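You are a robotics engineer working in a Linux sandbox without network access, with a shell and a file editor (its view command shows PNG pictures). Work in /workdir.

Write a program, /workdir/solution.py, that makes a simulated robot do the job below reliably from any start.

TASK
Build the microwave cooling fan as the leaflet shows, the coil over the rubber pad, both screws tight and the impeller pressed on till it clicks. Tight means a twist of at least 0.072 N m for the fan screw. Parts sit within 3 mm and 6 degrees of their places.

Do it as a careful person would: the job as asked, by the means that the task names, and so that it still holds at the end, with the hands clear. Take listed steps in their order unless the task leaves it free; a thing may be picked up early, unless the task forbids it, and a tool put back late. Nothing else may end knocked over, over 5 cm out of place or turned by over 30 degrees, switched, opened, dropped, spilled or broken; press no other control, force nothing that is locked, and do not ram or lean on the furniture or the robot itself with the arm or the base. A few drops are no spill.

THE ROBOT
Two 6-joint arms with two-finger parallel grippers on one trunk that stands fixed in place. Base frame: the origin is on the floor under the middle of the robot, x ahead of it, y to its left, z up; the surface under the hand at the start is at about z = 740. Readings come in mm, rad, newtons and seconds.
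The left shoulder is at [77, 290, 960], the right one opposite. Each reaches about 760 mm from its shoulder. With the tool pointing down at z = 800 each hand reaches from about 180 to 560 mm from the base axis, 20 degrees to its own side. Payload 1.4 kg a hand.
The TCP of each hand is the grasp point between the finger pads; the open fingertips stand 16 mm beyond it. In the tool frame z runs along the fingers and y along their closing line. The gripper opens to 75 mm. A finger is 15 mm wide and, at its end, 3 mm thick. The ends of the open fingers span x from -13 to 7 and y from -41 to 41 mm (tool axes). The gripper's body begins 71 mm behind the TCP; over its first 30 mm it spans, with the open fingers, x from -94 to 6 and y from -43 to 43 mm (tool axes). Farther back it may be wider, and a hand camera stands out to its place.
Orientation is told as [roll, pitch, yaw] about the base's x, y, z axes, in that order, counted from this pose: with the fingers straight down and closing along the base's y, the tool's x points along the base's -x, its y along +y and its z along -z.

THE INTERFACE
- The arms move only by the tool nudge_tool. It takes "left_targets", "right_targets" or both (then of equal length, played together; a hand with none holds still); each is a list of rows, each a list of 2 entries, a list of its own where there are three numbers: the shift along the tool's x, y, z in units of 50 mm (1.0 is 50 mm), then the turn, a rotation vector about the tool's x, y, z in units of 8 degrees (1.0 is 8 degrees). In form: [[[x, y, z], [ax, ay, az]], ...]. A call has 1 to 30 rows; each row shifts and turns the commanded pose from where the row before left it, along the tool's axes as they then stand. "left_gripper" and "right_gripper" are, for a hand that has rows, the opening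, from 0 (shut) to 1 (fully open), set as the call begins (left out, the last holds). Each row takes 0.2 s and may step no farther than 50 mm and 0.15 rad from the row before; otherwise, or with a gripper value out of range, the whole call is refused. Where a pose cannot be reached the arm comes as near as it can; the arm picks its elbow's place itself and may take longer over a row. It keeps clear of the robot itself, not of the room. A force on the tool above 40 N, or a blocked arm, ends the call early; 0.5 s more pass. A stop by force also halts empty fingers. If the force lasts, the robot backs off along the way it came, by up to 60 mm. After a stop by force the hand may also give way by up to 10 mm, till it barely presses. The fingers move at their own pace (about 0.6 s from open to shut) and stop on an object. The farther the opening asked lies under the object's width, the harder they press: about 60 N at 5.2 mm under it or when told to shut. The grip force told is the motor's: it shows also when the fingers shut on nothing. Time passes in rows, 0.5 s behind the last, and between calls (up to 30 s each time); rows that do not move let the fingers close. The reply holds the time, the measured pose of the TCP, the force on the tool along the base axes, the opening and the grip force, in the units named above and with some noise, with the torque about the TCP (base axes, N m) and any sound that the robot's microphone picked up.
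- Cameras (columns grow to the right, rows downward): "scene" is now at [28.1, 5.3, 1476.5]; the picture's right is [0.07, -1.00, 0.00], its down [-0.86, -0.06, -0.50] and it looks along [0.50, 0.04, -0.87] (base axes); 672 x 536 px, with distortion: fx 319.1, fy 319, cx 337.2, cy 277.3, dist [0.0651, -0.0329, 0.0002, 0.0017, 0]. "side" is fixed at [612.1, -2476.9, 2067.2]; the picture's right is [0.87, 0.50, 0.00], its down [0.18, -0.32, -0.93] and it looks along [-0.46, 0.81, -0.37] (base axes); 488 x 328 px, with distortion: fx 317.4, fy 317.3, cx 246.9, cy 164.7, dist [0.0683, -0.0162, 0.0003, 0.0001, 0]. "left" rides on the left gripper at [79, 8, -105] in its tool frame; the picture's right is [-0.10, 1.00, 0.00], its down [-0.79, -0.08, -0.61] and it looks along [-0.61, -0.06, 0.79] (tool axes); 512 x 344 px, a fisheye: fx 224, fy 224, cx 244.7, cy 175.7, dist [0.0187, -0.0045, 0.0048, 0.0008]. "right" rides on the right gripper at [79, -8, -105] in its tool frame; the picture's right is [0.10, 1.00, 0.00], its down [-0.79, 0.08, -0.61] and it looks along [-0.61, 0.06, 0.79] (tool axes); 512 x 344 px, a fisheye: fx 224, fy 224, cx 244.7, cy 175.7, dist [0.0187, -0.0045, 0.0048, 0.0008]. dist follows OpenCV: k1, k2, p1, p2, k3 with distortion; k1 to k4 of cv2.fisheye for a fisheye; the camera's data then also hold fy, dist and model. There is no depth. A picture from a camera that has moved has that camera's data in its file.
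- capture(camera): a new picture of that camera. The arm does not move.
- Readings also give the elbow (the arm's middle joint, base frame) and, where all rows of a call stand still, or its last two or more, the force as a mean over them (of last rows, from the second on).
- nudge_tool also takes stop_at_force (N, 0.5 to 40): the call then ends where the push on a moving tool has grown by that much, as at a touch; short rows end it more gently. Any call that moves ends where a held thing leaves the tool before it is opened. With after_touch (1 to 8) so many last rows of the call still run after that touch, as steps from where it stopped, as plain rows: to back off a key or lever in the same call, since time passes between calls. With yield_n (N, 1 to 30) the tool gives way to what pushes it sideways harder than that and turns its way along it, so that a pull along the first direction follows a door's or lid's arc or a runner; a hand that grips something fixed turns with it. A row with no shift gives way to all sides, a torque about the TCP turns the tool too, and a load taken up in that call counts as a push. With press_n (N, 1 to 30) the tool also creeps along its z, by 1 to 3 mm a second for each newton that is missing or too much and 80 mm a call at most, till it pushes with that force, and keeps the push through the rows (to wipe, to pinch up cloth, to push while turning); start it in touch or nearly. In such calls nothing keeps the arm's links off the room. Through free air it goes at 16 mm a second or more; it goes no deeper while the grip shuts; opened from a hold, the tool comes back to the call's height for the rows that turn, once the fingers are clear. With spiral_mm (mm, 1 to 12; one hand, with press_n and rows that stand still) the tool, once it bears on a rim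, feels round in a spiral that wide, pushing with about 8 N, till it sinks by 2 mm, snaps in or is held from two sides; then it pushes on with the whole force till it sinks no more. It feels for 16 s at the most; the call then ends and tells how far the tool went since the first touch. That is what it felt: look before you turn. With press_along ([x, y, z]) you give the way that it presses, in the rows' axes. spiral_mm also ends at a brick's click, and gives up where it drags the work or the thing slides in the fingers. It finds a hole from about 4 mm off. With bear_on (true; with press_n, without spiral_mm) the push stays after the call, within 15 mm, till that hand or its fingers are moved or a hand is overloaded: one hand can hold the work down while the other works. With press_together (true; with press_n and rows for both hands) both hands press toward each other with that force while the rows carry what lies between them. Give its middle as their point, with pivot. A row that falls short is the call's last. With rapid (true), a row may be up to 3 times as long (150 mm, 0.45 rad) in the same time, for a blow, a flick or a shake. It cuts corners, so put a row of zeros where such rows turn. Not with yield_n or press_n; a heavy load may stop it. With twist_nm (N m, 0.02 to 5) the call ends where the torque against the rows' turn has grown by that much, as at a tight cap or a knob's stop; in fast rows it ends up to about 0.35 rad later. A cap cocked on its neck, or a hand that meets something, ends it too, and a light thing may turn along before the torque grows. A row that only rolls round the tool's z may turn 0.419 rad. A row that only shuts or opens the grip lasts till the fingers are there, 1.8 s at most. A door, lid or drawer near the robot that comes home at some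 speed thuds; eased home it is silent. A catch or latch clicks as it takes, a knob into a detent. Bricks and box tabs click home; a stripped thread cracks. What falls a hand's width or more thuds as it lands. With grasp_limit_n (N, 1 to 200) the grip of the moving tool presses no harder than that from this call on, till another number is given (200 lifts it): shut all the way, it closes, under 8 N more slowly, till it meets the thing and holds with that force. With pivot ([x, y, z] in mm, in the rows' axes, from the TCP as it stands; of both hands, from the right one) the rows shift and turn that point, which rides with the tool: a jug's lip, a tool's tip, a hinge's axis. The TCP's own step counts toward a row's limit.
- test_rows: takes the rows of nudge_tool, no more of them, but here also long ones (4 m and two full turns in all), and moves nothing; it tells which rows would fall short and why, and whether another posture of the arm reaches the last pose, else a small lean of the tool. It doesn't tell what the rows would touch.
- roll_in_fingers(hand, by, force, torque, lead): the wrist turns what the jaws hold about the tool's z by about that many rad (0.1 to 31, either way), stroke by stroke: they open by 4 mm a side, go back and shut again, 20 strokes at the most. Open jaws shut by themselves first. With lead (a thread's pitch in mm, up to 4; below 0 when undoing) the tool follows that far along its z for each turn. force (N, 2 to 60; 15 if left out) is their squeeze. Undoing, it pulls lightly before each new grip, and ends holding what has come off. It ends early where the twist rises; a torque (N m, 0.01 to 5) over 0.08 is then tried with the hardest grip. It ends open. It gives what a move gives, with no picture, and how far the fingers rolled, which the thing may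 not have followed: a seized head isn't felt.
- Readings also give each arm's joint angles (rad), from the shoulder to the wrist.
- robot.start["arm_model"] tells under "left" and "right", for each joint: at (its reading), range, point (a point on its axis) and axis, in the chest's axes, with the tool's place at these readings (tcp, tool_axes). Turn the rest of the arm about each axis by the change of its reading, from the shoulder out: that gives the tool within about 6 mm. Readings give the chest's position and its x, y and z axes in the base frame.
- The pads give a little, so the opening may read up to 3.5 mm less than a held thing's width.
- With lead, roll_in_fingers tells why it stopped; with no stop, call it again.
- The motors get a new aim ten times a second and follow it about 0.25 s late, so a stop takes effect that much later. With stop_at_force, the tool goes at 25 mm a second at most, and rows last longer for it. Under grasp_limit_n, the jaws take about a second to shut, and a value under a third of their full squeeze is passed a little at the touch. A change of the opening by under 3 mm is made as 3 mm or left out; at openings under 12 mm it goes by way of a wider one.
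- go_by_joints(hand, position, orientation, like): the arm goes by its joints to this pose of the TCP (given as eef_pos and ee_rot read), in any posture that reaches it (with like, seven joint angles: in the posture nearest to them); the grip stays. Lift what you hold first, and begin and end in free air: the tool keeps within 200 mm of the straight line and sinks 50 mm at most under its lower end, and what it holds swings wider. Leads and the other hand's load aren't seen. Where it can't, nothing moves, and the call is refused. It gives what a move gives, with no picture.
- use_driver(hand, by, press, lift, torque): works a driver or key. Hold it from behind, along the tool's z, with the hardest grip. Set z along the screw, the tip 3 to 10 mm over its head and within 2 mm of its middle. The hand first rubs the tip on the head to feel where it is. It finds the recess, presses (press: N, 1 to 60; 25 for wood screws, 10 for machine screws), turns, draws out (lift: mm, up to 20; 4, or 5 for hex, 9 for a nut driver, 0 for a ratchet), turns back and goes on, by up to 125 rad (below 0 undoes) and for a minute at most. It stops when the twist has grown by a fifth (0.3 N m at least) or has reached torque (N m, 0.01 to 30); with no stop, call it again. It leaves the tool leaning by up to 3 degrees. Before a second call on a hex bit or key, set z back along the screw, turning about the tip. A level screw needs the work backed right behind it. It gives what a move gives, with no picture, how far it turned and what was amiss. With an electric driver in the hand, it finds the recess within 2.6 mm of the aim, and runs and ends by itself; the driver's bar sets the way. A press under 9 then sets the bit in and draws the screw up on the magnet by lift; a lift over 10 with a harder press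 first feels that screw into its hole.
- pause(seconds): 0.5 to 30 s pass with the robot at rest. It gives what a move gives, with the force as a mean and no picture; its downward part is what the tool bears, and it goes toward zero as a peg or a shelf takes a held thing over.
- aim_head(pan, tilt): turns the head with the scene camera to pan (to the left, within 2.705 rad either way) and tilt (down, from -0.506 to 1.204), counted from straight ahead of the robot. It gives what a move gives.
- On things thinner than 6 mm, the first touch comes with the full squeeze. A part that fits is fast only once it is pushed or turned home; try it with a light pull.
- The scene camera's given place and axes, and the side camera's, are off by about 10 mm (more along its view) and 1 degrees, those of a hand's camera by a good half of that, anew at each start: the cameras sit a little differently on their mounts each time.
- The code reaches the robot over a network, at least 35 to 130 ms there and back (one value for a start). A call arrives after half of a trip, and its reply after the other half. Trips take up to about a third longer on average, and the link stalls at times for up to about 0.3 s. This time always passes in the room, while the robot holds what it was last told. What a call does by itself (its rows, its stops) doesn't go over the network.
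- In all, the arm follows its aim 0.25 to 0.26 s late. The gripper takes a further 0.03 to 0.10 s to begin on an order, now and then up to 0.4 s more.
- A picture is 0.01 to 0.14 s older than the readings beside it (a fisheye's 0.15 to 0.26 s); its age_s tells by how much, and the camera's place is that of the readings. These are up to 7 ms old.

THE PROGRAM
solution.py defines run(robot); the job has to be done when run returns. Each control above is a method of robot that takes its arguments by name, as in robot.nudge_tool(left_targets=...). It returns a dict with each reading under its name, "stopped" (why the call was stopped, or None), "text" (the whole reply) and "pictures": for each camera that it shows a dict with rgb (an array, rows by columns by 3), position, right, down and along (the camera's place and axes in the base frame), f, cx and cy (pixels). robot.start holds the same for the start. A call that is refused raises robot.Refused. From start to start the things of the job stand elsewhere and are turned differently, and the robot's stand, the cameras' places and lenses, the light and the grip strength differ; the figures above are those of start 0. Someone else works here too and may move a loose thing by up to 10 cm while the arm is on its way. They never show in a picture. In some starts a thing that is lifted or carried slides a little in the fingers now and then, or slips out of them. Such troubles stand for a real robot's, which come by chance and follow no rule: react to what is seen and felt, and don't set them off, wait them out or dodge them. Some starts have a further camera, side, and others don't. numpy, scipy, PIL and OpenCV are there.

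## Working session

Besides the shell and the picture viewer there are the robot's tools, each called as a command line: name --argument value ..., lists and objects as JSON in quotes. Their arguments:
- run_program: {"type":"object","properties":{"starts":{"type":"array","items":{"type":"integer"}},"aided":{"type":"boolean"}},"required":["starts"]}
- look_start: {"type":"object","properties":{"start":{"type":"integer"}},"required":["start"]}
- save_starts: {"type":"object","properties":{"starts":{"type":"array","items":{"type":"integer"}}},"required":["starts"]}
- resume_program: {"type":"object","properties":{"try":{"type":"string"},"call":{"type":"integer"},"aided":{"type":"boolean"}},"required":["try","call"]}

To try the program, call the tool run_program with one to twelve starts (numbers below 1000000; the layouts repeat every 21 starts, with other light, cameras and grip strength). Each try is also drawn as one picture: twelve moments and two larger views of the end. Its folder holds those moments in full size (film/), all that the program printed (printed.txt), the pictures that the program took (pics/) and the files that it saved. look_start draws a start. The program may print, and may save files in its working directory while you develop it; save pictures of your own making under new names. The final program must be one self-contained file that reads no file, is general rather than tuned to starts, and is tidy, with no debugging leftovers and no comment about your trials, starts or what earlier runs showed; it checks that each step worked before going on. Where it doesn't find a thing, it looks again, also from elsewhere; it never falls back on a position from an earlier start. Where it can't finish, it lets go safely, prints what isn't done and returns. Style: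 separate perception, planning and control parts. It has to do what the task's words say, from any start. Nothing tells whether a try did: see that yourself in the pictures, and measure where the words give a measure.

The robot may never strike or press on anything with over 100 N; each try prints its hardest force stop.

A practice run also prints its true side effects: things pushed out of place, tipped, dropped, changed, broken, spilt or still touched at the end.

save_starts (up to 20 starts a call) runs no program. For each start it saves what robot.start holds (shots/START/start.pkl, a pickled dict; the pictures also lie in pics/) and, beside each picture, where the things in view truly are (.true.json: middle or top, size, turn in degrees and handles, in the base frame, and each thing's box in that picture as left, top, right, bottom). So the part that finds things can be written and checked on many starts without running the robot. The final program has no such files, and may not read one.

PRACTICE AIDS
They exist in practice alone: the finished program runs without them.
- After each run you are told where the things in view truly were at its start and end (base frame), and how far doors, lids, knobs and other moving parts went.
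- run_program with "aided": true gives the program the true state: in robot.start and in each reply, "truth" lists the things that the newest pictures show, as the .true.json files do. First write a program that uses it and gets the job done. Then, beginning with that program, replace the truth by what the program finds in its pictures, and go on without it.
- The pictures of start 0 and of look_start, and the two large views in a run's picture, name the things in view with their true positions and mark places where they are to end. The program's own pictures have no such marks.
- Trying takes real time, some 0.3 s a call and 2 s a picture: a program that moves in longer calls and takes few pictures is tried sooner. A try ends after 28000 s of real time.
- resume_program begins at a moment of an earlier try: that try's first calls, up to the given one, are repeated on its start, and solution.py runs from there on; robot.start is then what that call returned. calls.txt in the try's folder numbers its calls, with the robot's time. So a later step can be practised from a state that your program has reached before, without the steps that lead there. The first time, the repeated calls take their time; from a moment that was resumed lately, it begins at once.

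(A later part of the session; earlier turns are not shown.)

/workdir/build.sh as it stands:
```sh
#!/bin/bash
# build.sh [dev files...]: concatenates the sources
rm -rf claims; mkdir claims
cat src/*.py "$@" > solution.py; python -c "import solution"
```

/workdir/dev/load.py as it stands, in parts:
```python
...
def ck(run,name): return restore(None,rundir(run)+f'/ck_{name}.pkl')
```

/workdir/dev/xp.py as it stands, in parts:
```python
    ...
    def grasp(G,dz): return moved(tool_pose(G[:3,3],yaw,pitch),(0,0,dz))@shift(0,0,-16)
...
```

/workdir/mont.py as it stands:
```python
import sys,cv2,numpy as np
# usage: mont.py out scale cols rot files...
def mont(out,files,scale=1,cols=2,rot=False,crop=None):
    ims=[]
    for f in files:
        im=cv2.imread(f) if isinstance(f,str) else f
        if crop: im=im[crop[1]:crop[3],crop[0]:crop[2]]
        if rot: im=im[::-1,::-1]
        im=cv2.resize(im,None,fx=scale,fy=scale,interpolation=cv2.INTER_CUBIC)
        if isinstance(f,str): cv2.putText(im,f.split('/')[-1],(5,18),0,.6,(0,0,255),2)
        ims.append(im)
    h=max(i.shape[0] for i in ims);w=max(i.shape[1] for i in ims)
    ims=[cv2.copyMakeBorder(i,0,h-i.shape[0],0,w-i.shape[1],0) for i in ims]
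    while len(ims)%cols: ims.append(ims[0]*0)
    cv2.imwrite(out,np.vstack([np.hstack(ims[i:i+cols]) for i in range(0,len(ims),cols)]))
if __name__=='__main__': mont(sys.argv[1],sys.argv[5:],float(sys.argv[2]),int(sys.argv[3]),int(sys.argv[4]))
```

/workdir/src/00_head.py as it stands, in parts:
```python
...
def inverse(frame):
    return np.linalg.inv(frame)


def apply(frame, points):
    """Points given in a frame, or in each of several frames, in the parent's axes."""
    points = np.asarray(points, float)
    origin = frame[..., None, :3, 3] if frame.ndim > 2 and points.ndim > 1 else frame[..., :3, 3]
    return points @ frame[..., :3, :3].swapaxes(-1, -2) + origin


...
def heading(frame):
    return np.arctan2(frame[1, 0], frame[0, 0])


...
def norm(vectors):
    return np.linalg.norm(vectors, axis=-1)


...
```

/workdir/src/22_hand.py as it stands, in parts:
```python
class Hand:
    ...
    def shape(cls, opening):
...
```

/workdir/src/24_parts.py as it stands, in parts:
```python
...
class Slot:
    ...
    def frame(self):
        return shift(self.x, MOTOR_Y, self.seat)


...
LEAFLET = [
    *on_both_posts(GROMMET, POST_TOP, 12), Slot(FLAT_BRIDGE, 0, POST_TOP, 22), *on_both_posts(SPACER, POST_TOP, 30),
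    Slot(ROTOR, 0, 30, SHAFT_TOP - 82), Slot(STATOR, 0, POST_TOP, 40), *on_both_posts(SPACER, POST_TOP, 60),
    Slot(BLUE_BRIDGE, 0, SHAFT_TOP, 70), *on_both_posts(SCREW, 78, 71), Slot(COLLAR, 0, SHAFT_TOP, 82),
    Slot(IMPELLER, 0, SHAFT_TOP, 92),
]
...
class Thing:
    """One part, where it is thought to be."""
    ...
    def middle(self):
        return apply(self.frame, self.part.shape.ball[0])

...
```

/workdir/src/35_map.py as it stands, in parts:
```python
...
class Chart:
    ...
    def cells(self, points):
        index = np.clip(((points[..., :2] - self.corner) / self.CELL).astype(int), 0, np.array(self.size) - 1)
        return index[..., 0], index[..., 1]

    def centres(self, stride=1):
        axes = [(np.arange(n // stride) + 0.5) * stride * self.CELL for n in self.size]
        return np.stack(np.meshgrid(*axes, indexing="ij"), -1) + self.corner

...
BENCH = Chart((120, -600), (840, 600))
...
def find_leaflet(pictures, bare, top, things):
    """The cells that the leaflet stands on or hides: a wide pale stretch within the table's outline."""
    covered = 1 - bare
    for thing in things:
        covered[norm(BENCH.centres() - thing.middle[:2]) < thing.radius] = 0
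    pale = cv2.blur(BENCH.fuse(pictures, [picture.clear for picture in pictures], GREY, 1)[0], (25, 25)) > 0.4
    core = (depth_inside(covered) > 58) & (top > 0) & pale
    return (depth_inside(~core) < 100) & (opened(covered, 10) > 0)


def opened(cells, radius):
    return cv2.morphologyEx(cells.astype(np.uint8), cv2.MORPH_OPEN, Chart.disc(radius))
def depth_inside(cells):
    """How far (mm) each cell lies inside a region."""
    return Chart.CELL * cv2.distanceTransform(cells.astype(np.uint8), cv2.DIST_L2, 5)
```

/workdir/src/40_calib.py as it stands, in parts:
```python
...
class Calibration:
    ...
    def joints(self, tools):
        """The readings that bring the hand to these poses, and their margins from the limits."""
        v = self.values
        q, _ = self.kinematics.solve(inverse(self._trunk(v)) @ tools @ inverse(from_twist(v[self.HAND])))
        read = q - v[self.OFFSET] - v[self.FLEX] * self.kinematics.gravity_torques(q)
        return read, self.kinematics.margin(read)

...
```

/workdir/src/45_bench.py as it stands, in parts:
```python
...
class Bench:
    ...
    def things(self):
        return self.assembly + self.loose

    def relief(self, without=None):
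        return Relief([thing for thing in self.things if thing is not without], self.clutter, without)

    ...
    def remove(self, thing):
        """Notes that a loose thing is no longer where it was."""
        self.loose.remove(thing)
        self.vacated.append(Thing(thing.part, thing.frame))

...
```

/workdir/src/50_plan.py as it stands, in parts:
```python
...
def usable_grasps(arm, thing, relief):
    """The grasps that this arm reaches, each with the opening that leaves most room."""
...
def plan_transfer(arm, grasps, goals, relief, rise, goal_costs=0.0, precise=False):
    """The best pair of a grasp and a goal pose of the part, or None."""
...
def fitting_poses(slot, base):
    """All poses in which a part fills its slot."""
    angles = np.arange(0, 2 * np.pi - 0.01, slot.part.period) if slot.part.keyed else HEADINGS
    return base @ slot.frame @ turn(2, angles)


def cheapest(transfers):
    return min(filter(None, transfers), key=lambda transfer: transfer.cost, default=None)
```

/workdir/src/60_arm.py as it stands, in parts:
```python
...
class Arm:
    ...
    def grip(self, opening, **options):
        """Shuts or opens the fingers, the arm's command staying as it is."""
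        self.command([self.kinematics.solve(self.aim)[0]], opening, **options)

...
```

```bash
cd /workdir && cat dev/rec.py dev/load.py dev/s1.py dev/p7.py dev/p9.py dev/p11.py dev/xp.py
```

```text
import pickle as _pickle
np.set_printoptions(precision=2,suppress=True,linewidth=170)
class Recorder:
    def __init__(s,robot): s._r=robot; s.start=robot.start; s.Refused=robot.Refused; s.log=[]; s.truth=robot.start.get('truth'); s.all=[]; s.note()
    def note(s):
        for t in s.truth or []:
            s.all=[o for o in s.all if o['name']!=t['name'] or norm(np.array(o['centre'])-t['centre'])>6]+[t]
    def __getattr__(s,name):
        def call(**k):
            r=getattr(s._r,name)(**k); s.log.append((name,k,r))
            if r.get('truth'): s.truth=r['truth']; s.note()
            return r
        return call
    def save(s): _pickle.dump((s.start,s.log),open('log.pkl','wb'))
def true_things(truth,name):
    truth=truth['things'] if isinstance(truth,dict) else truth
    return [planar(*t['centre'][:2],np.radians(t['yaw'])) for t in truth if t['name']==name]
_out=[]
def say(*a):
    if not _out: _out.append(open('say.txt','w'))
    print(*a,file=_out[0],flush=True)
PARTS={p.name:p for p in list(globals().values()) if isinstance(p,Part)}
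class _P(_pickle.Pickler):
    def persistent_id(s,o):
        if isinstance(o,Recorder): return 'robot'
        if isinstance(o,type) and globals().get(o.__name__) is o and o.__module__==Recorder.__module__: return o.__name__
        if 'PARTS' in globals() and isinstance(o,Part): return 'part:'+o.name
    def reducer_override(s,o):
        if type(o).__module__==Recorder.__module__ and not isinstance(o,type) and hasattr(o,'__dict__') and not callable(o):
            return _copyreg._reconstructor,(type(o),object,None),{k:v for k,v in vars(o).items() if k not in('tones','clear','skin','ball')}
        return NotImplemented
import copyreg as _copyreg
def checkpoint(robot,name,state):
    _P(open(f'ck_{name}.pkl','wb')).dump(state); say('CHECKPOINT',name,'call',len(robot.log))
def restore(robot,path):
    class U(_pickle.Unpickler):
        def persistent_load(s,i): return robot if i=='robot' else PARTS[i[5:]] if i.startswith('part:') else globals()[i]
    return U(open(path,'rb')).load()

import os as _os
def claim():
    """index of this process among the parallel runs of one build"""
    for i in range(99):
        try: _os.mkdir(f'/workdir/claims/{i}'); return i
        except FileExistsError: pass

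import os as _os
def claim():
    for i in range(99):
        try: _os.mkdir(f'/workdir/claims/{i}'); return i
        except FileExistsError: pass

DBG=[]; SEEN=[]; ROBOT=[]
def now(): return '[%d]'%len(ROBOT[0].log) if ROBOT else ''
def seen(tag,sight,fit,before,*more):
    if not ROBOT: return
    d=fit.frame[:3,3]-before[:3,3]; r=rotation_vector(fit.frame[:3,:3]@before[:3,:3].T)
    say('   ',now(),tag,'q%.2f n%d'%(fit.quality,fit.count),'d',d.round(1),(r*1e3).round().astype(int),*more)
    im=draw([(sight,fit.frame)],size=300,pad=14); cv2.putText(im,now()+tag,(2,12),0,.42,(0,0,255),1); _os.makedirs('seen',exist_ok=True); SEEN.append(tag); cv2.imwrite('seen/%03d_%03d.jpg'%(len(ROBOT[0].log),len(SEEN)),im)
def draw(items,scale=4,pad=12,size=None,gamma=.7,flip=True):
    """items: (sight, frame)"""
    pts=[s.edges(M)[1:] for s,M in items]; rgb=items[0][0].picture.rgb
    A=np.vstack([p for p,_ in pts]+[np.empty((0,2))])
    if not len(A): A=np.array([[0,0],[512,344]])
    lo=np.maximum(A.min(0)-pad,0).astype(int); hi=np.minimum(A.max(0)+pad,[512,344]).astype(int)
    if size: scale=size/(hi-lo).max()
    im=cv2.resize((255*(rgb[lo[1]:hi[1],lo[0]:hi[0],::-1]/255.)**gamma).astype(np.uint8),None,fx=scale,fy=scale,interpolation=cv2.INTER_CUBIC)
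    for (px,n),col in zip(pts,[(0,255,0),(255,0,255),(255,255,0),(0,0,255)]*9):
        for p,m in zip((px-lo+.5)*scale-.5,n):
            t=np.array([m[1],-m[0]])*1.5; cv2.line(im,tuple(np.rint((p-t)*8).astype(int)),tuple(np.rint((p+t)*8).astype(int)),col,1,cv2.LINE_AA,3)
    return np.ascontiguousarray(im[::-1,::-1]) if flip else im
import runpy,sys
exec(open('/workdir/solution.py').read())
if 'Recorder' not in globals(): exec(open('/workdir/dev/rec.py').read())
exec(open('/workdir/dev/tools.py').read())
def rundir(run): return f'/workdir/runs/{run}' if _os.path.isdir(f'/workdir/runs/{run}') else glob.glob(f'/workdir/runs/{run}*')[0]
def runlog(run): return pickle.load(open(rundir(run)+'/log.pkl','rb'))
def ck(run,name): return restore(None,rundir(run)+f'/ck_{name}.pkl')
def run(robot):
    robot=Recorder(robot); P=[]; arms={h:Arm(robot,h) for h in SIDES}
    try:
        def go(a,x,y,yaw,pitch,z=950):
            s=1 if a.side=='left' else -1; q,m=a.calibration.joints(tool_pose((x,s*y,z),s*yaw,pitch)); assert m>.03,(x,y,yaw,pitch,m); a.follow(joint_line(a.joints,q),opening=75)
        def shot(a,tag): p=a.photograph(); p.tag=tag; P.append(p); return p
        for a in arms.values():
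            a.resynchronise(); go(a,255,470,.5,0); p1=shot(a,'park'); a.grip(35); p2=a.photograph(); a.calibration.find_mount([p1,p2])
        for a in arms.values():
            for v in[(330,400,0,-.55),(330,270,-.5,-.35),(290,240,0,.1),(330,110,0,-.55),(300,40,-.9,0)]: go(a,*v); shot(a,'first')
            go(a,300,300,0,0); go(a,255,470,.5,0)
        B=true_things(robot.all,'fan base')[0]; clutter=np.full(Relief.SIZE,830,np.float32)
        L=[t for t in robot.all if 'leaflet' in t['name']]; say(L)
        X,Y=np.meshgrid(*[Relief.CORNER[k]+2*np.arange(Relief.SIZE[k]) for k in(0,1)],indexing='ij')
        if L:
            t=L[0]; loc=apply(inverse(planar(*t['centre'][:2],np.radians(t['yaw']))),np.stack([X,Y,0*X],-1)); clutter[(np.abs(loc[...,0])<t['size'][0]/2+35)&(np.abs(loc[...,1])<t['size'][1]/2+35)]=1060
        else: clutter[X>B[0,3]]=1060; clutter[(X>360)&(Y<-150)&(abs(wrap(heading(B),np.pi/2))>.4)]=1060
        R=Relief([],clutter)
        for a in arms.values():
            s=1 if a.side=='left' else -1; E=[]
            def view(target,d,earlier,tag):
                q=plan_view(a,np.array(target,float),R,d,earlier)
                if q is None: say('no view',tag,target); return
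                try: a.follow(plan_transit(a.calibration,R,a.joints,q,75))
                except Failed as e: say(e,target); a.resynchronise(); return
                shot(a,tag); return q
            for d in(290,330,270,310):
                q=view(B[:3,3]+[0,0,20],d,np.array(E),'base')
                if q is not None: E.append(q)
            for x,y in[(640,110),(560,330),(380,330)]: view((x,s*y,740),290,(),'far')
            a.follow(plan_transit(a.calibration,R,a.joints,a.calibration.joints(tool_pose((255,s*470,950),s*.5))[0],75))
    finally:
        checkpoint(robot,'survey',(arms,P,robot.all))
exec(open('/workdir/dev/load.py').read())
NAMES={'rubber grommet':GROMMET,'brass spacer':SPACER,'thrust collar':COLLAR,'flat bearing bridge':FLAT_BRIDGE,'blue bearing bridge':BLUE_BRIDGE,'fan rotor':ROTOR,'fan stator':STATOR,'fan impeller':IMPELLER,'fan screw':SCREW,'fan base':BASE}
def sight(p,shape): return Sight(p,shape,p.camera,[(Hand.shape(round(p.opening)),p.tool)])
def true_frame(t):
    F=planar(*t['centre'][:2],np.radians(t['yaw'])); n=t['name']
    if n=='fan stator': return F@shift(0,-14,t['centre'][2]-754+1.5)@turn(0,.135)
    if n=='fan impeller': return F@turn(2,.16)
    if n=='fan screw': return F@shift(0,0,3.5)@turn(1,-1.38)@shift(0,0,-9)
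    return F
if __name__=='__main__':
  ims=[]
  for k in range(11):
    arms,P,T,B,S=ck(f'016_start{k}','cal'); Bt=true_things(T,'fan base')[0]; G=B@inverse(Bt); R=[]
    for t in T:
        part=NAMES.get(t['name'])
        if part not in(GROMMET,SPACER,COLLAR,FLAT_BRIDGE,BLUE_BRIDGE): continue
        F=G@true_frame(t); SS=[s for s in(sight(p,part.shape) for p in P if norm(p.camera[:3,3]-F[:3,3])<420) if len(s.edges(F)[0])>25]
        if len(SS)<3: continue
        st=lattice(1.5,8,8,8); f=fit_pose(SS,moved(F,st[sum(scan(s,F,st) for s in SS).argmax()]),spread(6,[.001,.001,.1]),(3,2,2,1.5)); R.append(np.r_[F[:2,3]-B[:2,3],f.frame[:3,3]-F[:3,3],f.quality])
    R=np.array(R); A=np.c_[np.ones(len(R)),R[:,:2]]; c=np.linalg.lstsq(A,R[:,4],rcond=None)[0]
    print(k,len(R),'xy rms',R[:,2:4].std(0),R[:,2:4].mean(0),'z',R[:,4].round(0),'plane',c*[1,1e3,1e3],'q %.2f'%R[:,5].mean())
    if k in(0,4,5,10): ims.append(np.dstack([BENCH.fuse(P,lambda p:p.smooth[...,c],[p.clear for p in P],8)[0] for c in(2,1,0)]).clip(0,255).astype(np.uint8)[::-1,::-1])
  mont('v/a.png',ims,1.4,2)
exec(open('/workdir/dev/p7.py').read().split("if __name__")[0])
def compare(b,T):
    Bt=true_things(T,'fan base')[0]; G=b.base.frame@inverse(Bt); out=[]; used=set()
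    for t in T:
        part=NAMES.get(t['name'])
        if part in(None,BASE): continue
        F=G@true_frame(t); m=apply(F,part.shape.ball[0]); c=[(norm((x.middle-m)[:2]),x) for x in b.loose if x.part is part]; d,x=min(c,key=lambda c:c[0],default=(999,None))
        if d>12: out.append('MISSED %s %s'%(part.name,m[:2].round()))
        else:
            used.add(x); e=wrap(heading(x.frame)-heading(F),part.period) if part.period else np.arccos(min(1,x.frame[:3,2]@F[:3,2]))
            if d>4 or abs(e)>.25: out.append('%s off %.0f %.2f'%(part.name,d,e))
    return out+['FALSE %s %s'%(x.part.name,x.middle[:2].round()) for x in b.loose if x not in used]
def chart_image(b,P):
    im=np.dstack([b.bare*70+np.clip((b.clutter-740)*2,0,150)*(b.clutter>0),b.bare*70+(b.clutter>0)*100,b.bare*70+(b.clutter>1000)*255]).astype(np.uint8)
    for t in b.things: im[BENCH.cells(apply(t.frame,t.part.shape.skin))]=(255,255,255)
    return im[::-1,::-1]
if __name__=='__main__':
  ims=[]; ST={}
  for k in map(int,sys.argv[1:]):
    arms,P,T=ck(f'016_start{k}','survey'); del DBG[:]
    for p in P: p._values=None
    for a in arms.values(): a.calibration.values=Calibration.USUAL.copy(); a.calibration.find_tint([p for p in P if p.arm is a and p.tag in('first','park')])
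    b=Bench(); t=[time.process_time()]; b.find_base([p for p in P if p.tag in('first','park')]); t.append(time.process_time()); b.refine(P,16); b.refine(P,4); t.append(time.process_time()); b.survey(P); t.append(time.process_time()); b.refine(P,2); t.append(time.process_time())
    print(k,np.diff(t).round(1),compare(b,T)); ims.append(chart_image(b,P))
    for n,s,q,x in DBG: ST.setdefault((n,x in b.loose),[]).append((s,q))
  for k,v in sorted(ST.items()): print(k,len(v),'score',np.percentile(v,[0,50,100],axis=0).T[0],'quality',np.percentile(v,[0,50,100],axis=0).T[1])
  mont('v/a.png',ims,.8,4)
exec(open('/workdir/dev/p9.py').read().split("if __name__=='__main__':\n  ims")[0])
ims=[]
for k in range(11):
    arms,P,T=ck(f'016_start{k}','survey'); F=[p for p in P if p.tag in('first','park')]
    for p in P: p._values=None
    for a in arms.values(): a.calibration.values=Calibration.USUAL.copy(); a.calibration.find_tint([p for p in F if p.arm is a])
    b=Bench(); b.find_base(F); b.refine(F,16); c=Bench(); c.base=b.base; c.clutter,c.bare=map_clutter(F,c.things); b.refine(P,8); b.survey(P); b.refine(P,2); b.clutter,b.bare=map_clutter(P,b.things)
    _P(open(f'runs/016_start{k}/ck_bench.pkl','wb')).dump((arms,b,T))
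    if k in(0,4,5,7): ims+=[chart_image(c,P),chart_image(b,P)]
mont('v/a.png',ims,.6,4)
def brief(r): return [l for l in r['text'].split('\n') if not l.startswith(('left','right','chest','head','t:'))]
def truly(robot,name,near=None):
    L=[t for t in robot.truth if t['name']==name]
    if near is not None: L.sort(key=lambda t:norm(np.array(t['centre'][:2])-near[:2])); L=L[:1]
    return [(t['centre'],t['yaw'],t.get('tilt')) for t in L]
OUT=[]
def see(a,sh,G,spread,wide=10,tag=''):
    p=a.photograph(); s=Sight(p,sh,p.camera,[(Hand.shape(round(p.opening)),p.tool)]); st=lattice(1.,wide,wide,0); f=fit_pose([s],moved(G,st[scan(s,G,st).argmax()]),spread); OUT.append((s,f.frame))
    say(' see',tag,'q %.2f'%f.quality,f.frame[:3,3],'in tool',(inverse(p.tool)@f.frame)[:3,3],'tool',p.tool[:3,3]); return f.frame
def see_base(a,B,screens=[]):
    p=a.photograph(); s=Sight(p,SHAPES['base'],p.camera,[(Hand.shape(round(p.opening)),p.tool)]+[(sh,p.tool@H) for sh,H in screens]); f=fit_pose([s],B,[5,5,5,.02,.02,.02],(6,4,3,2,2,1.5)); OUT.append((s,f.frame))
    say(' base q %.2f'%f.quality,to_twist(inverse(B)@f.frame)*[1,1,1,1e3,1e3,1e3]); return f.frame
def bearing(a,p): return np.arctan2(*(p[:2]-a.kinematics.root[:2])[::-1])
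def jointmove(a,steps,n=3,extra=None):
    """moves only the joints with non-zero steps"""
    q=a.joints; s=np.sign(steps); mid=q+a.slack.lead(q); e=0 if extra is None else extra
    a.command([q+a.slack.lead(q,s*.8)]+[q+steps*k+a.slack.lead(q,s)+e for k in np.linspace(0,1,n+1)[1:]]+[q+steps+a.slack.lead(q,s)+e])
def aimq(a,tip,target,use=[3,4]):
    q=a.joints.copy()
    for _ in range(3):
        P=apply(a.calibration.tool(q),tip); J=a.kinematics.jacobian(q,P)[:3][:,[1]+use]; q[[1]+use]+=np.linalg.solve(J,target-P)
    return q
BIAS=np.zeros(6)
def trim(a,tip,target,tol=.3,tries=6,use=[3,4]):
    log=[]
    for i in range(tries+1):
        g=aimq(a,tip,target,use); q=a.joints; d=g-q; d[1]=0; lever=norm(a.kinematics.jacobian(q,target)[:3].T); bad=np.abs(d)*lever>tol; log.append((d*lever)[use])
        if not bad.any() or i==tries: break
        g=np.where(bad,g,q); back=q+bad*(np.minimum(d,0)-.018); s=bad*1.
        r=[back+a.slack.lead(q,-s)]*2+[g+a.slack.lead(q,s)+BIAS*bad]*3+[g+a.slack.lead(q)]
        a.command(r); BIAS[bad]+=.6*(g-a.joints)[bad]
    say('  trim',' '.join('(%.1f %.1f)'%tuple(l) for l in log))
def peck(a,tip,target,over=8,more=[]):
    q=a.joints; d=np.zeros(6); d[1]=aimq(a,tip,target)[1]-q[1]; s=np.sign(d); o=s*over/abs(a.kinematics.jacobian(q,target)[2,1]); L=a.slack.lead(q,s)
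    a.command([q+L+(d+o)*k for k in(.1,.4,.7,1,1)]+[q+L+d+o+m for m in more])
    return apply(a.tool,tip)-target
def pick_ring(a,sh,G,yaw,force,opening=40,pitch=0,shut=0):
    def grasp(G,dz): return moved(tool_pose(G[:3,3],yaw,pitch),(0,0,dz))@shift(0,0,-16)
    a.swing(grasp(G,110),opening=opening); a.glide(grasp(G,30)); G=see(a,sh,G,[9,9,2,.001,.001,.001])
    a.glide(grasp(G,10),speed=60); tip=np.array([0,0,16.]); trim(a,tip,G[:3,3]+[0,0,2],1.,2); say(' touch',peck(a,tip,G[:3,3]+[0,0,2],10))
    G=see(a,sh,G,[9,9,2,.001,.001,.001],4); H=inverse(a.tool)@G; eye=a.calibration.mount[:3,3]; H=moved(H,(H[:3,3]-eye)*(TIPZ-H[2,3])/(H[2,3]-eye[2])); H[1,3]=0; a.grip(shut,5,grasp_limit_n=force)
    a.glide(moved(a.tool,(0,0,100))); say(' held',a.opening,a.squeeze,H[:3,3]); see(a,sh,a.tool@H,[3,3,.1,.001,.001,.001],0); return H
TIPZ=17.
def shove(a,q,point,F):
    J=a.kinematics.jacobian(q,point)[:3]; t=J.T@F*1e-3/Slack.STIFFNESS; return t
```

```bash
cd /workdir && ls; ls runs | tail -20; ls v; cat dev/tools.py; ls runs/016_start1; python - <<'E'
import json,glob
t=json.load(open(glob.glob('shots/1/pics/*scene*.true.json')[0]))
t=t['things'] if isinstance(t,dict) else t
for x in t: print({k:v for k,v in x.items() if k!='box'})
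E
```

```text
build.sh
c1.pkl
c2.pkl
c3.pkl
claims
dev
dims.pkl
finger.pkl
imp.pkl
lay.py
mont.py
obs.pkl
pics
runs
shots
solution.py
src
start0
t.py
v
012_start1
013_start1
014_start1
015_start106
015_start127
015_start22
015_start43
015_start64
015_start85
016_start0
016_start1
016_start10
016_start2
016_start3
016_start4
016_start5
016_start6
016_start7
016_start8
016_start9
a.png
b.png
lay0.png
lay1.png
m0.png
m12.png
m16.png
m4.png
m8.png
import pickle,glob,sys,time
from types import SimpleNamespace as NS
from mont import mont
np.set_printoptions(precision=2,suppress=True,linewidth=170)
def draw(items,scale=4,pad=12,size=None,gamma=.7,flip=True):
    """items: (sight, frame)"""
    pts=[s.edges(M)[1:] for s,M in items]; rgb=items[0][0].picture.rgb
    A=np.vstack([p for p,_ in pts]+[np.empty((0,2))])
    if not len(A): A=np.array([[0,0],[512,344]])
    lo=np.maximum(A.min(0)-pad,0).astype(int); hi=np.minimum(A.max(0)+pad,[512,344]).astype(int)
    if size: scale=size/(hi-lo).max()
    im=cv2.resize((255*(rgb[lo[1]:hi[1],lo[0]:hi[0],::-1]/255.)**gamma).astype(np.uint8),None,fx=scale,fy=scale,interpolation=cv2.INTER_CUBIC)
    for (px,n),col in zip(pts,[(0,255,0),(255,0,255),(255,255,0),(0,0,255)]*9):
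        for p,m in zip((px-lo+.5)*scale-.5,n):
            t=np.array([m[1],-m[0]])*1.5; cv2.line(im,tuple(np.rint((p-t)*8).astype(int)),tuple(np.rint((p+t)*8).astype(int)),col,1,cv2.LINE_AA,3)
    return np.ascontiguousarray(im[::-1,::-1]) if flip else im
def bundle(groups,make,d,keys,iters=4,sig=1.5,reaches=(3,2,1.5)):
    """groups: list of dict(sights=[(picture,camera,arg,screens)],frame,expected,spread); make(d,arg)->Shape"""
    d0=dict(d)
    for it in range(iters):
        H=np.eye(len(keys))/sig**2; b=-np.array([d[k]-d0[k] for k in keys])/sig**2; Q=[]; cache={}
        def shapes(arg):
            if arg not in cache: cache[arg]=[make(d,arg)]+[make({**d,k:d[k]+1e-4},arg) for k in keys]
            return cache[arg]
        for g in groups:
            S=[Sight(p,shapes(a)[0],c,sc) for p,c,a,sc in g['sights']]; f=fit_pose(S,g['frame'],g['spread'],reaches,g['expected']); g['frame']=M=f.frame; g['fit']=f; g['S']=S; Q.append(f.quality)
            AA=[];BB=[];rr=[];ww=[]
            for s,(p,c,a,sc) in zip(S,g['sights']):
                T=inverse(c)@M; eye=inverse(T)[:3,3]; P,px,n=s.edges(M)
                if not len(P): continue
                allp=s.shape.edges(eye)[0]; idx=norm(allp[None]-P[:,None]).argmin(1)
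                A=[]
                for x in shapes(a)[1:]:
                    e=x.edges(eye)[0]; A.append(((p.project(apply(T,e[idx]))-px)*n).sum(1)/1e-4 if len(e)==len(allp) else np.zeros(len(idx)))
                B,r,w=s.linearised(M,2); AA.append(np.array(A).T);BB.append(B);rr.append(r);ww.append(w/(1+(r/.7)**2)*2)
            if not AA: continue
            A,B,r,w=map(np.concatenate,(AA,BB,rr,ww)); Pr=np.diag(1/np.array(g['spread'],float)**2); dr=to_twist(inverse(g['expected'])@M)
            Hb=np.linalg.inv(B.T@(B*w[:,None])+Pr); C=A.T@(B*w[:,None])
            H+=A.T@(A*w[:,None])-C@Hb@C.T; b+=A.T@(w*r)-C@Hb@(B.T@(w*r)-Pr@dr)
        for k,dx in zip(keys,np.linalg.solve(H,b)): d[k]+=dx
    sd=np.sqrt(np.diag(np.linalg.inv(H)))
    print('quality %.2f'%np.mean(Q),' '.join('%s=%.2f(%.2f)'%(k,d[k],s) for k,s in zip(keys,sd)))
    return d
calls.txt
ck_bench.pkl
ck_cal.pkl
ck_survey.pkl
film
film.png
pics
printed.txt
say.txt
solution.py
{'name': 'fan base', 'centre': [462.0, -37.0, 776.0], 'size': [140.0, 115.0, 72.0], 'yaw': -91.0, 'tilt': 0, 'foot_top_z': [740.0, 812.0]}
{'name': 'rubber grommet', 'centre': [271.0, -81.0, 745.0], 'size': [18.0, 18.0, 10.0], 'yaw': -16.0, 'tilt': 0, 'foot_top_z': [740.0, 750.0]}
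{'name': 'brass spacer', 'centre': [360.0, -179.0, 745.0], 'size': [14.0, 14.0, 10.0], 'yaw': -62.0, 'tilt': 0, 'foot_top_z': [740.0, 750.0]}
{'name': 'brass spacer', 'centre': [370.0, 218.0, 745.0], 'size': [14.0, 14.0, 10.0], 'yaw': 91.0, 'tilt': 0, 'foot_top_z': [740.0, 750.0]}
{'name': 'rubber grommet', 'centre': [249.0, -10.0, 745.0], 'size': [18.0, 18.0, 10.0], 'yaw': -174.0, 'tilt': 0, 'foot_top_z': [740.0, 750.0]}
{'name': 'brass spacer', 'centre': [370.0, 108.0, 745.0], 'size': [14.0, 14.0, 10.0], 'yaw': 52.0, 'tilt': 0, 'foot_top_z': [740.0, 750.0]}
{'name': 'brass spacer', 'centre': [272.0, 249.0, 745.0], 'size': [14.0, 14.0, 10.0], 'yaw': 45.0, 'tilt': 0, 'foot_top_z': [740.0, 750.0]}
{'name': 'flat bearing bridge', 'centre': [350.0, 290.0, 744.0], 'size': [61.0, 18.0, 8.0], 'yaw': -164.0, 'tilt': 0, 'foot_top_z': [740.0, 748.0]}
{'name': 'fan rotor', 'centre': [305.0, 163.0, 781.0], 'size': [27.0, 27.0, 82.0], 'yaw': 53.0, 'tilt': 0, 'foot_top_z': [740.0, 821.0]}
{'name': 'fan stator', 'centre': [338.0, -3.0, 754.0], 'size': [59.0, 69.0, 30.0], 'yaw': 166.0, 'tilt': 8, 'foot_top_z': [734.0, 774.0]}
{'name': 'blue bearing bridge', 'centre': [231.0, 125.0, 746.0], 'size': [61.0, 18.0, 12.0], 'yaw': -88.0, 'tilt': 0, 'foot_top_z': [740.0, 752.0]}
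{'name': 'thrust collar', 'centre': [333.0, -88.0, 745.0], 'size': [14.0, 14.0, 10.0], 'yaw': -10.0, 'tilt': 0, 'foot_top_z': [740.0, 750.0]}
{'name': 'fan impeller', 'centre': [523.0, -188.0, 753.0], 'size': [97.0, 97.0, 26.0], 'yaw': 81.0, 'tilt': 0, 'foot_top_z': [740.0, 766.0]}
{'name': 'fan screw', 'centre': [369.0, -134.0, 744.0], 'size': [9.0, 9.0, 18.0], 'yaw': -176.0, 'tilt': 79, 'foot_top_z': [737.0, 750.0]}
{'name': 'fan screw', 'centre': [428.0, -185.0, 744.0], 'size': [9.0, 9.0, 18.0], 'yaw': 96.0, 'tilt': 79, 'foot_top_z': [737.0, 750.0]}
{'name': 'stator rest', 'centre': [446.0, 260.0, 745.0], 'size': [72.0, 76.0, 11.0], 'yaw': -90.0, 'tilt': 0, 'foot_top_z': [740.0, 751.0]}
```

View /workdir/start0/pics/000_scene.png

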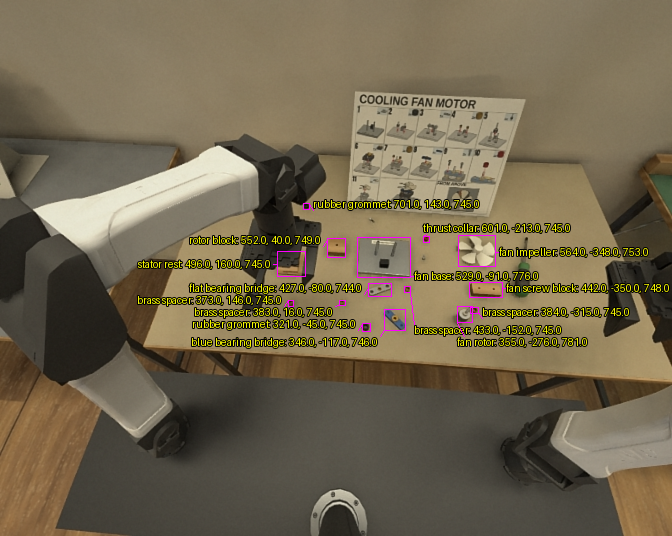

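```bash
cd /workdir; cat mont.py; cat runs/015_start22/say.txt | head -60; sed -n '/^def run/,$p' runs/015_start22/solution.py
```

```text
import sys,cv2,numpy as np
# usage: mont.py out scale cols rot files...
def mont(out,files,scale=1,cols=2,rot=False,crop=None):
    ims=[]
    for f in files:
        im=cv2.imread(f) if isinstance(f,str) else f
        if crop: im=im[crop[1]:crop[3],crop[0]:crop[2]]
        if rot: im=im[::-1,::-1]
        im=cv2.resize(im,None,fx=scale,fy=scale,interpolation=cv2.INTER_CUBIC)
        if isinstance(f,str): cv2.putText(im,f.split('/')[-1],(5,18),0,.6,(0,0,255),2)
        ims.append(im)
    h=max(i.shape[0] for i in ims);w=max(i.shape[1] for i in ims)
    ims=[cv2.copyMakeBorder(i,0,h-i.shape[0],0,w-i.shape[1],0) for i in ims]
    while len(ims)%cols: ims.append(ims[0]*0)
    cv2.imwrite(out,np.vstack([np.hstack(ims[i:i+cols]) for i in range(0,len(ims),cols)]))
if __name__=='__main__': mont(sys.argv[1],sys.argv[5:],float(sys.argv[2]),int(sys.argv[3]),int(sys.argv[4]))
EXPERIMENT 1
right q 0.72 n 332 [-0.8  -2.03  1.72  2.23  2.   -0.91]
rms 0.7576751785639041
 base q 0.66 [ 0.16  0.45 -0.24  1.11 -0.4  -2.21]
7.2 58.3 [([462.0, -37.0, 776.0], -91.0, 0)]
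 base q 0.61 [-0.68 -0.11  1.   -0.    7.02 -3.86]
lift [-13.54  -6.87   4.11] [-0.7, -0.4, -13.9] [ -0.33  53.76  46.63 -33.42  -2.65   0.13]
 base q 0.28 [  1.16  -0.3   -0.72   3.   -11.64   0.43]
[([452.0, -44.0, 780.0], -97.0, 3)]
drag [-13.39  -3.43   7.02] [-4.7, -15.5, 8.9] [-68.67 -23.8   10.67 209.7  120.2  -65.57]
 base q 0.16 [  2.1    0.87  -1.07   2.3  -12.63   6.96]
[([450.0, -42.0, 782.0], -97.0, 5)]
CHECKPOINT out call 33
def run(robot):
    robot=Recorder(robot)
    try:
        k=claim(); say('EXPERIMENT',k)
        [lambda:x_land(robot),lambda:x_base(robot),lambda:x_ring(robot,'spacer','hook'),lambda:x_ring(robot,'spacer','peck'),lambda:x_ring(robot,'grommet','peck'),lambda:x_ring(robot,'grommet','hook')][k]()
    finally:
        robot.save(); checkpoint(robot,'out',OUT)
```

```bash
cd /workdir && python - <<'E'
import re
s=open('src/35_map.py').read()
s=s.replace('''    core = (depth_inside(covered) > 58) & (top > 0) & pale
    return''','''    core = (depth_inside(covered) > 58) & (top > 0) & pale
    if core.any():
        labels = cv2.connectedComponents(core.astype(np.uint8))[1]
        core = labels == labels[core][norm(BENCH.centres()[core] - things[0].middle[:2]).argmin()]
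    return''')
s=s.replace('''"""The cells that the leaflet stands on or hides: a wide pale stretch within the table's outline."""''','''"""The cells that the leaflet stands on or hides: the wide pale stretch nearest to the first thing."""''')
open('src/35_map.py','w').write(s)
E
./build.sh && python dev/p11.py && cat > dev/g1.py <<'E'
exec(open('/workdir/dev/p7.py').read().split("if __name__")[0])
def tilt(T): return np.arccos(-T[2,2])*np.sign(T[2,0]+1e-9)
for k in map(int,sys.argv[1:]):
    arms,b,T=ck(f'016_start{k}','bench'); t0=time.process_time(); print('LAYOUT',k,b.base.frame[:2,3],'%.2f'%heading(b.base.frame))
    for slot in LEAFLET:
        opts=[]; picks=[]
        for th in [t for t in b.loose if t.part is slot.part]:
            R=b.relief(th)
            for a in arms.values():
                G=usable_grasps(a,th,R); picks.append((a.side[0],len(G)))
                tr=plan_transfer(a,G,fitting_poses(slot,b.base.frame),R,slot.entry-slot.seat+20,precise=True)
                if tr: tr.thing=th; opts.append(tr)
        tr=cheapest(opts)
        if tr:
            tool=tr.goal@inverse(tr.grasp.in_hand); q=tr.arm.calibration.joints(tool)[0]
            print('  %-12s %s cost %.1f (pick %.1f open %d) tilt pick %.2f place %.2f J6 %.1f grip %d'%(slot.part.name,tr.arm.side[0],tr.cost,tr.grasp.cost,tr.grasp.opening,tilt(tr.thing.frame@inverse(tr.grasp.in_hand)),tilt(tool),q[5],tr.grasp.grip.width)); th=tr.thing
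        else: print('  %-12s NONE'%slot.part.name,picks)
        if th in b.loose: b.loose.remove(th)
        b.built.append(Thing(slot.part,slot.frame))
    print('  cpu %.1f'%(time.process_time()-t0))
E
python dev/g1.py 0 1 2 3 4
```

```text
LAYOUT 0 [537.87 -89.96] 1.54
  grommet      r cost 0.6 (pick 0.1 open 40) tilt pick 0.10 place 0.10 J6 1.8 grip 18
  grommet      l cost 3.5 (pick 2.1 open 40) tilt pick -0.80 place -0.80 J6 -0.9 grip 18
  flat bridge  r cost 0.7 (pick 0.1 open 40) tilt pick 0.10 place 0.10 J6 1.8 grip 18
  spacer       r cost 0.6 (pick 0.1 open 36) tilt pick 0.10 place 0.10 J6 1.8 grip 14
  spacer       r cost 0.7 (pick 0.1 open 36) tilt pick 0.10 place 0.10 J6 1.9 grip 14
  rotor        r cost 0.3 (pick 0.1 open 28) tilt pick 0.10 place 0.10 J6 1.8 grip 6
  stator       l cost 1.8 (pick 0.3 open 75) tilt pick -0.50 place -0.69 J6 -0.7 grip 59
  spacer       r cost 0.6 (pick 0.1 open 36) tilt pick 0.10 place 0.10 J6 1.8 grip 14
  spacer       r cost 0.9 (pick 0.3 open 36) tilt pick 0.20 place 0.20 J6 1.9 grip 14
  blue bridge  r cost 0.4 (pick 0.1 open 40) tilt pick 0.20 place 0.20 J6 1.8 grip 18
  screw        r cost 1.2 (pick 0.6 open 30) tilt pick -0.70 place 0.72 J6 1.6 grip 8
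  screw        NONE [('l', 0), ('r', 0)]
  collar       r cost 1.0 (pick 0.4 open 36) tilt pick 0.30 place 0.30 J6 1.8 grip 14
  impeller     r cost 0.5 (pick 0.2 open 44) tilt pick 0.20 place 0.20 J6 1.8 grip 22
  cpu 4.3
LAYOUT 1 [460.4  -32.69] -1.58
  grommet      r cost 0.5 (pick 0.1 open 40) tilt pick -0.20 place -0.20 J6 -1.0 grip 18
  grommet      r cost 0.5 (pick 0.1 open 40) tilt pick 0.00 place 0.00 J6 1.7 grip 18
  flat bridge  l cost 0.9 (pick 0.3 open 40) tilt pick -0.50 place -0.50 J6 1.0 grip 18
  spacer       r cost 0.5 (pick 0.1 open 36) tilt pick 0.00 place -0.00 J6 -1.7 grip 14
  spacer       r cost 0.6 (pick 0.2 open 36) tilt pick 0.10 place 0.10 J6 1.7 grip 14
  rotor        l cost 0.3 (pick 0.1 open 28) tilt pick 0.10 place 0.10 J6 -1.8 grip 6
  stator       l cost 1.4 (pick 0.3 open 75) tilt pick -0.50 place -0.30 J6 -0.6 grip 59
  spacer       l cost 0.6 (pick 0.1 open 36) tilt pick 0.10 place 0.10 J6 -1.7 grip 14
  spacer       l cost 0.8 (pick 0.2 open 36) tilt pick 0.30 place 0.30 J6 1.8 grip 14
  blue bridge  r cost 0.5 (pick 0.1 open 40) tilt pick -0.20 place -0.20 J6 -1.0 grip 18
  screw        r cost 1.8 (pick 0.4 open 30) tilt pick 0.40 place -1.02 J6 1.7 grip 8
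  screw        r cost 2.3 (pick 0.3 open 30) tilt pick -0.20 place 1.22 J6 1.2 grip 8
  collar       r cost 0.5 (pick 0.1 open 36) tilt pick 0.10 place 0.10 J6 1.7 grip 14
  impeller     r cost 0.3 (pick 0.1 open 44) tilt pick 0.10 place 0.10 J6 1.7 grip 22
  cpu 4.7
LAYOUT 2 [ 507.9 -142.7] 1.26
  grommet      r cost 0.5 (pick 0.1 open 40) tilt pick 0.00 place -0.00 J6 1.5 grip 18
  grommet      r cost 1.4 (pick 0.6 open 33) tilt pick -0.60 place -0.60 J6 1.3 grip 18
  flat bridge  r cost 0.7 (pick 0.2 open 40) tilt pick -0.40 place -0.40 J6 -1.0 grip 18
  spacer       r cost 0.5 (pick 0.1 open 36) tilt pick 0.00 place 0.00 J6 1.5 grip 14
  spacer       r cost 0.6 (pick 0.1 open 36) tilt pick 0.00 place 0.00 J6 -1.6 grip 14
  rotor        r cost 1.0 (pick 0.6 open 28) tilt pick -0.50 place -0.50 J6 1.5 grip 6
  stator       l cost 1.9 (pick 0.3 open 75) tilt pick -0.50 place -0.69 J6 -0.4 grip 59
  spacer       r cost 0.8 (pick 0.3 open 36) tilt pick 0.20 place 0.20 J6 1.5 grip 14
  spacer       l cost 2.1 (pick 0.6 open 36) tilt pick -0.70 place -0.70 J6 0.3 grip 14
  blue bridge  NONE [('l', 0), ('r', 0)]
  screw        r cost 1.3 (pick 0.3 open 30) tilt pick 0.50 place -0.92 J6 -1.4 grip 8
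  screw        NONE [('l', 0), ('r', 6)]
  collar       r cost 0.5 (pick 0.1 open 36) tilt pick 0.00 place 0.00 J6 1.6 grip 14
  impeller     r cost 0.4 (pick 0.2 open 44) tilt pick 0.00 place 0.00 J6 1.6 grip 22
  cpu 3.3
LAYOUT 3 [462.87  10.46] -1.81
  grommet      l cost 0.5 (pick 0.1 open 40) tilt pick 0.00 place -0.00 J6 -1.5 grip 18
  grommet      r cost 0.6 (pick 0.1 open 40) tilt pick 0.00 place 0.00 J6 -1.7 grip 18
  flat bridge  l cost 0.6 (pick 0.2 open 40) tilt pick -0.40 place -0.40 J6 1.2 grip 18
  spacer       l cost 0.5 (pick 0.1 open 36) tilt pick 0.00 place 0.00 J6 -1.5 grip 14
  spacer       r cost 0.6 (pick 0.1 open 36) tilt pick 0.00 place 0.00 J6 -1.7 grip 14
  rotor        l cost 1.1 (pick 0.6 open 28) tilt pick -0.60 place -0.60 J6 1.3 grip 6
  stator       NONE [('l', 0), ('r', 0)]
  spacer       l cost 1.1 (pick 0.5 open 36) tilt pick 0.40 place 0.40 J6 -1.7 grip 14
  spacer       l cost 1.1 (pick 0.4 open 36) tilt pick -0.40 place -0.40 J6 1.2 grip 14
  blue bridge  l cost 0.7 (pick 0.3 open 40) tilt pick -0.40 place -0.40 J6 1.2 grip 18
  screw        l cost 1.2 (pick 0.6 open 30) tilt pick -0.70 place 0.72 J6 -1.6 grip 8
  screw        NONE [('l', 0), ('r', 0)]
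  collar       r cost 1.4 (pick 0.6 open 36) tilt pick -0.60 place -0.60 J6 -1.3 grip 14
  impeller     r cost 0.4 (pick 0.1 open 44) tilt pick 0.10 place 0.10 J6 1.8 grip 22
  cpu 2.5
LAYOUT 4 [448.61 -94.7 ] -2.43
  grommet      l cost 1.0 (pick 0.2 open 40) tilt pick 0.30 place 0.30 J6 -1.9 grip 18
  grommet      l cost 1.0 (pick 0.2 open 40) tilt pick 0.20 place 0.20 J6 2.0 grip 18
  flat bridge  r cost 1.4 (pick 0.5 open 40) tilt pick -0.50 place -0.50 J6 -0.3 grip 18
  spacer       r cost 0.5 (pick 0.1 open 36) tilt pick 0.00 place -0.00 J6 1.5 grip 14
  spacer       r cost 0.8 (pick 0.3 open 36) tilt pick 0.20 place 0.20 J6 1.6 grip 14
  rotor        r cost 0.2 (pick 0.1 open 28) tilt pick 0.00 place 0.00 J6 1.5 grip 6
  stator       l cost 1.8 (pick 0.5 open 75) tilt pick -0.60 place -0.41 J6 0.0 grip 59
  spacer       l cost 1.6 (pick 0.5 open 36) tilt pick -0.60 place -0.60 J6 1.2 grip 14
  spacer       r cost 1.6 (pick 0.6 open 36) tilt pick -0.60 place -0.60 J6 -0.8 grip 14
  blue bridge  r cost 0.8 (pick 0.6 open 75) tilt pick 0.10 place 0.10 J6 -1.7 grip 61
  screw        l cost 1.3 (pick 0.4 open 30) tilt pick -0.60 place 0.82 J6 -1.8 grip 8
  screw        l cost 1.4 (pick 0.6 open 30) tilt pick -0.70 place 0.72 J6 1.9 grip 8
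  collar       l cost 1.1 (pick 0.3 open 36) tilt pick 0.30 place 0.30 J6 -1.9 grip 14
  impeller     r cost 0.2 (pick 0.1 open 44) tilt pick 0.00 place -0.00 J6 1.5 grip 22
  cpu 2.7
```

```bash
cd /workdir && python dev/g1.py 5 6 7 8 9 10 | grep -E "LAYOUT|NONE|cost [2-9]|stator"; cat > dev/g2.py <<'E'
exec(open('/workdir/dev/p7.py').read().split("if __name__")[0])
ims=[]
for arg in sys.argv[1:]:
    k,name=arg.split(':'); arms,b,T=ck(f'016_start{k}','bench')
    for th in [t for t in b.loose if t.part.name.startswith(name)]:
        R=b.relief(th); n=[len(usable_grasps(a,th,R)) for a in arms.values()]
        rad=[norm(th.middle[:2]-a.kinematics.root[:2]).round() for a in arms.values()]
        print(k,th.part.name,th.middle,rad,n)
        if sum(n)>10: continue
        i,j=BENCH.cells(th.middle); H=R.heights; im=cv2.applyColorMap(np.clip((H-740)*5,0,255).astype(np.uint8),cv2.COLORMAP_JET); im[BENCH.cells(apply(th.frame,th.part.shape.skin))]=255
        im=np.pad(im,((50,50),(50,50),(0,0)))[i:i+100,j:j+100][::-1,::-1]; im=cv2.resize(im,None,fx=3,fy=3,interpolation=cv2.INTER_NEAREST); cv2.putText(im,arg,(2,14),0,.5,(255,255,255)); ims.append(im)
mont('v/a.png',ims,1,4)
E

```

```text
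LAYOUT 5 [367.87 -45.46] 0.92
  stator       r cost 1.3 (pick 0.5 open 75) tilt pick -0.50 place -0.66 J6 1.5 grip 59
LAYOUT 6 [522.02  28.56] -0.45
  stator       l cost 3.2 (pick 2.2 open 75) tilt pick -0.35 place -0.31 J6 -0.1 grip 67
  spacer       l cost 2.5 (pick 1.0 open 36) tilt pick -0.70 place -0.70 J6 -0.1 grip 14
  screw        NONE [('l', 17), ('r', 7)]
  collar       NONE [('l', 0), ('r', 0)]
LAYOUT 7 [ 472.25 -107.94] 1.65
  flat bridge  r cost 2.2 (pick 1.0 open 75) tilt pick -0.50 place -0.50 J6 0.3 grip 61
  stator       l cost 1.5 (pick 0.3 open 75) tilt pick -0.40 place -0.59 J6 -0.9 grip 59
  screw        r cost 2.1 (pick 0.2 open 30) tilt pick 0.20 place -1.22 J6 1.4 grip 8
LAYOUT 8 [503.59  81.34] 1.84
  stator       NONE [('l', 26), ('r', 1)]
  blue bridge  NONE [('l', 0), ('r', 0)]
  screw        NONE [('l', 0), ('r', 0)]
LAYOUT 9 [454.66  35.4 ] -1.47
  stator       l cost 2.7 (pick 2.3 open 75) tilt pick -0.22 place -0.09 J6 0.9 grip 67
  screw        NONE [('l', 4), ('r', 0), ('l', 0), ('r', 0)]
  screw        NONE [('l', 4), ('r', 0)]
LAYOUT 10 [475.83 -31.57] -1.61
  grommet      NONE [('l', 0), ('r', 0)]
  flat bridge  l cost 2.0 (pick 1.0 open 71) tilt pick -0.50 place -0.50 J6 -0.6 grip 61
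  stator       NONE [('l', 14), ('r', 0)]
  screw        NONE [('l', 6), ('r', 2)]
```

```bash
cd /workdir && rm -f v/a.png && python dev/g2.py 0:screw 2:blue 2:screw 3:stator 3:screw 6:collar 8:blue 8:screw 9:screw 10:grom 10:screw
```

```text
0 screw [ 544.05 -199.56  743.64] [np.float64(696.0), np.float64(494.0)] [0, 9]
0 screw [665.58 -54.36 743.41] [np.float64(702.0), np.float64(654.0)] [0, 0]
2 blue bridge [622.73 -98.85 745.2 ] [np.float64(690.0), np.float64(598.0)] [0, 0]
2 screw [ 384.65 -187.65  744.26] [np.float64(586.0), np.float64(344.0)] [3, 24]
2 screw [ 512.82 -484.08  743.95] [np.float64(905.0), np.float64(489.0)] [0, 6]
3 stator [461.87 295.85 756.2 ] [np.float64(402.0), np.float64(719.0)] [0, 0]
3 screw [593.82 -85.62 743.68] [np.float64(659.0), np.float64(575.0)] [0, 0]
3 screw [ 322.72 -114.17  744.32] [np.float64(490.0), np.float64(322.0)] [9, 24]
6 collar [691.37  45.81 744.58] [np.float64(681.0), np.float64(720.0)] [0, 0]
8 blue bridge [653.39 -20.86 746.32] [np.float64(675.0), np.float64(656.0)] [0, 0]
8 screw [413.68 -50.6  743.52] [np.float64(498.0), np.float64(433.0)] [6, 21]
8 screw [635.16  97.19 743.29] [np.float64(610.0), np.float64(699.0)] [0, 0]
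9 screw [580.11  69.63 743.51] [np.float64(569.0), np.float64(638.0)] [4, 0]
9 screw [633.92 -29.6  743.7 ] [np.float64(662.0), np.float64(634.0)] [0, 0]
10 grommet [493.34 123.2  745.17] [np.float64(468.0), np.float64(606.0)] [161, 14]
10 grommet [734.86 177.26 744.69] [np.float64(686.0), np.float64(827.0)] [0, 0]
10 screw [543.11  87.82 743.64] [np.float64(528.0), np.float64(620.0)] [6, 2]
10 screw [ 321.15 -102.75  743.72] [np.float64(480.0), np.float64(327.0)] [8, 12]
```

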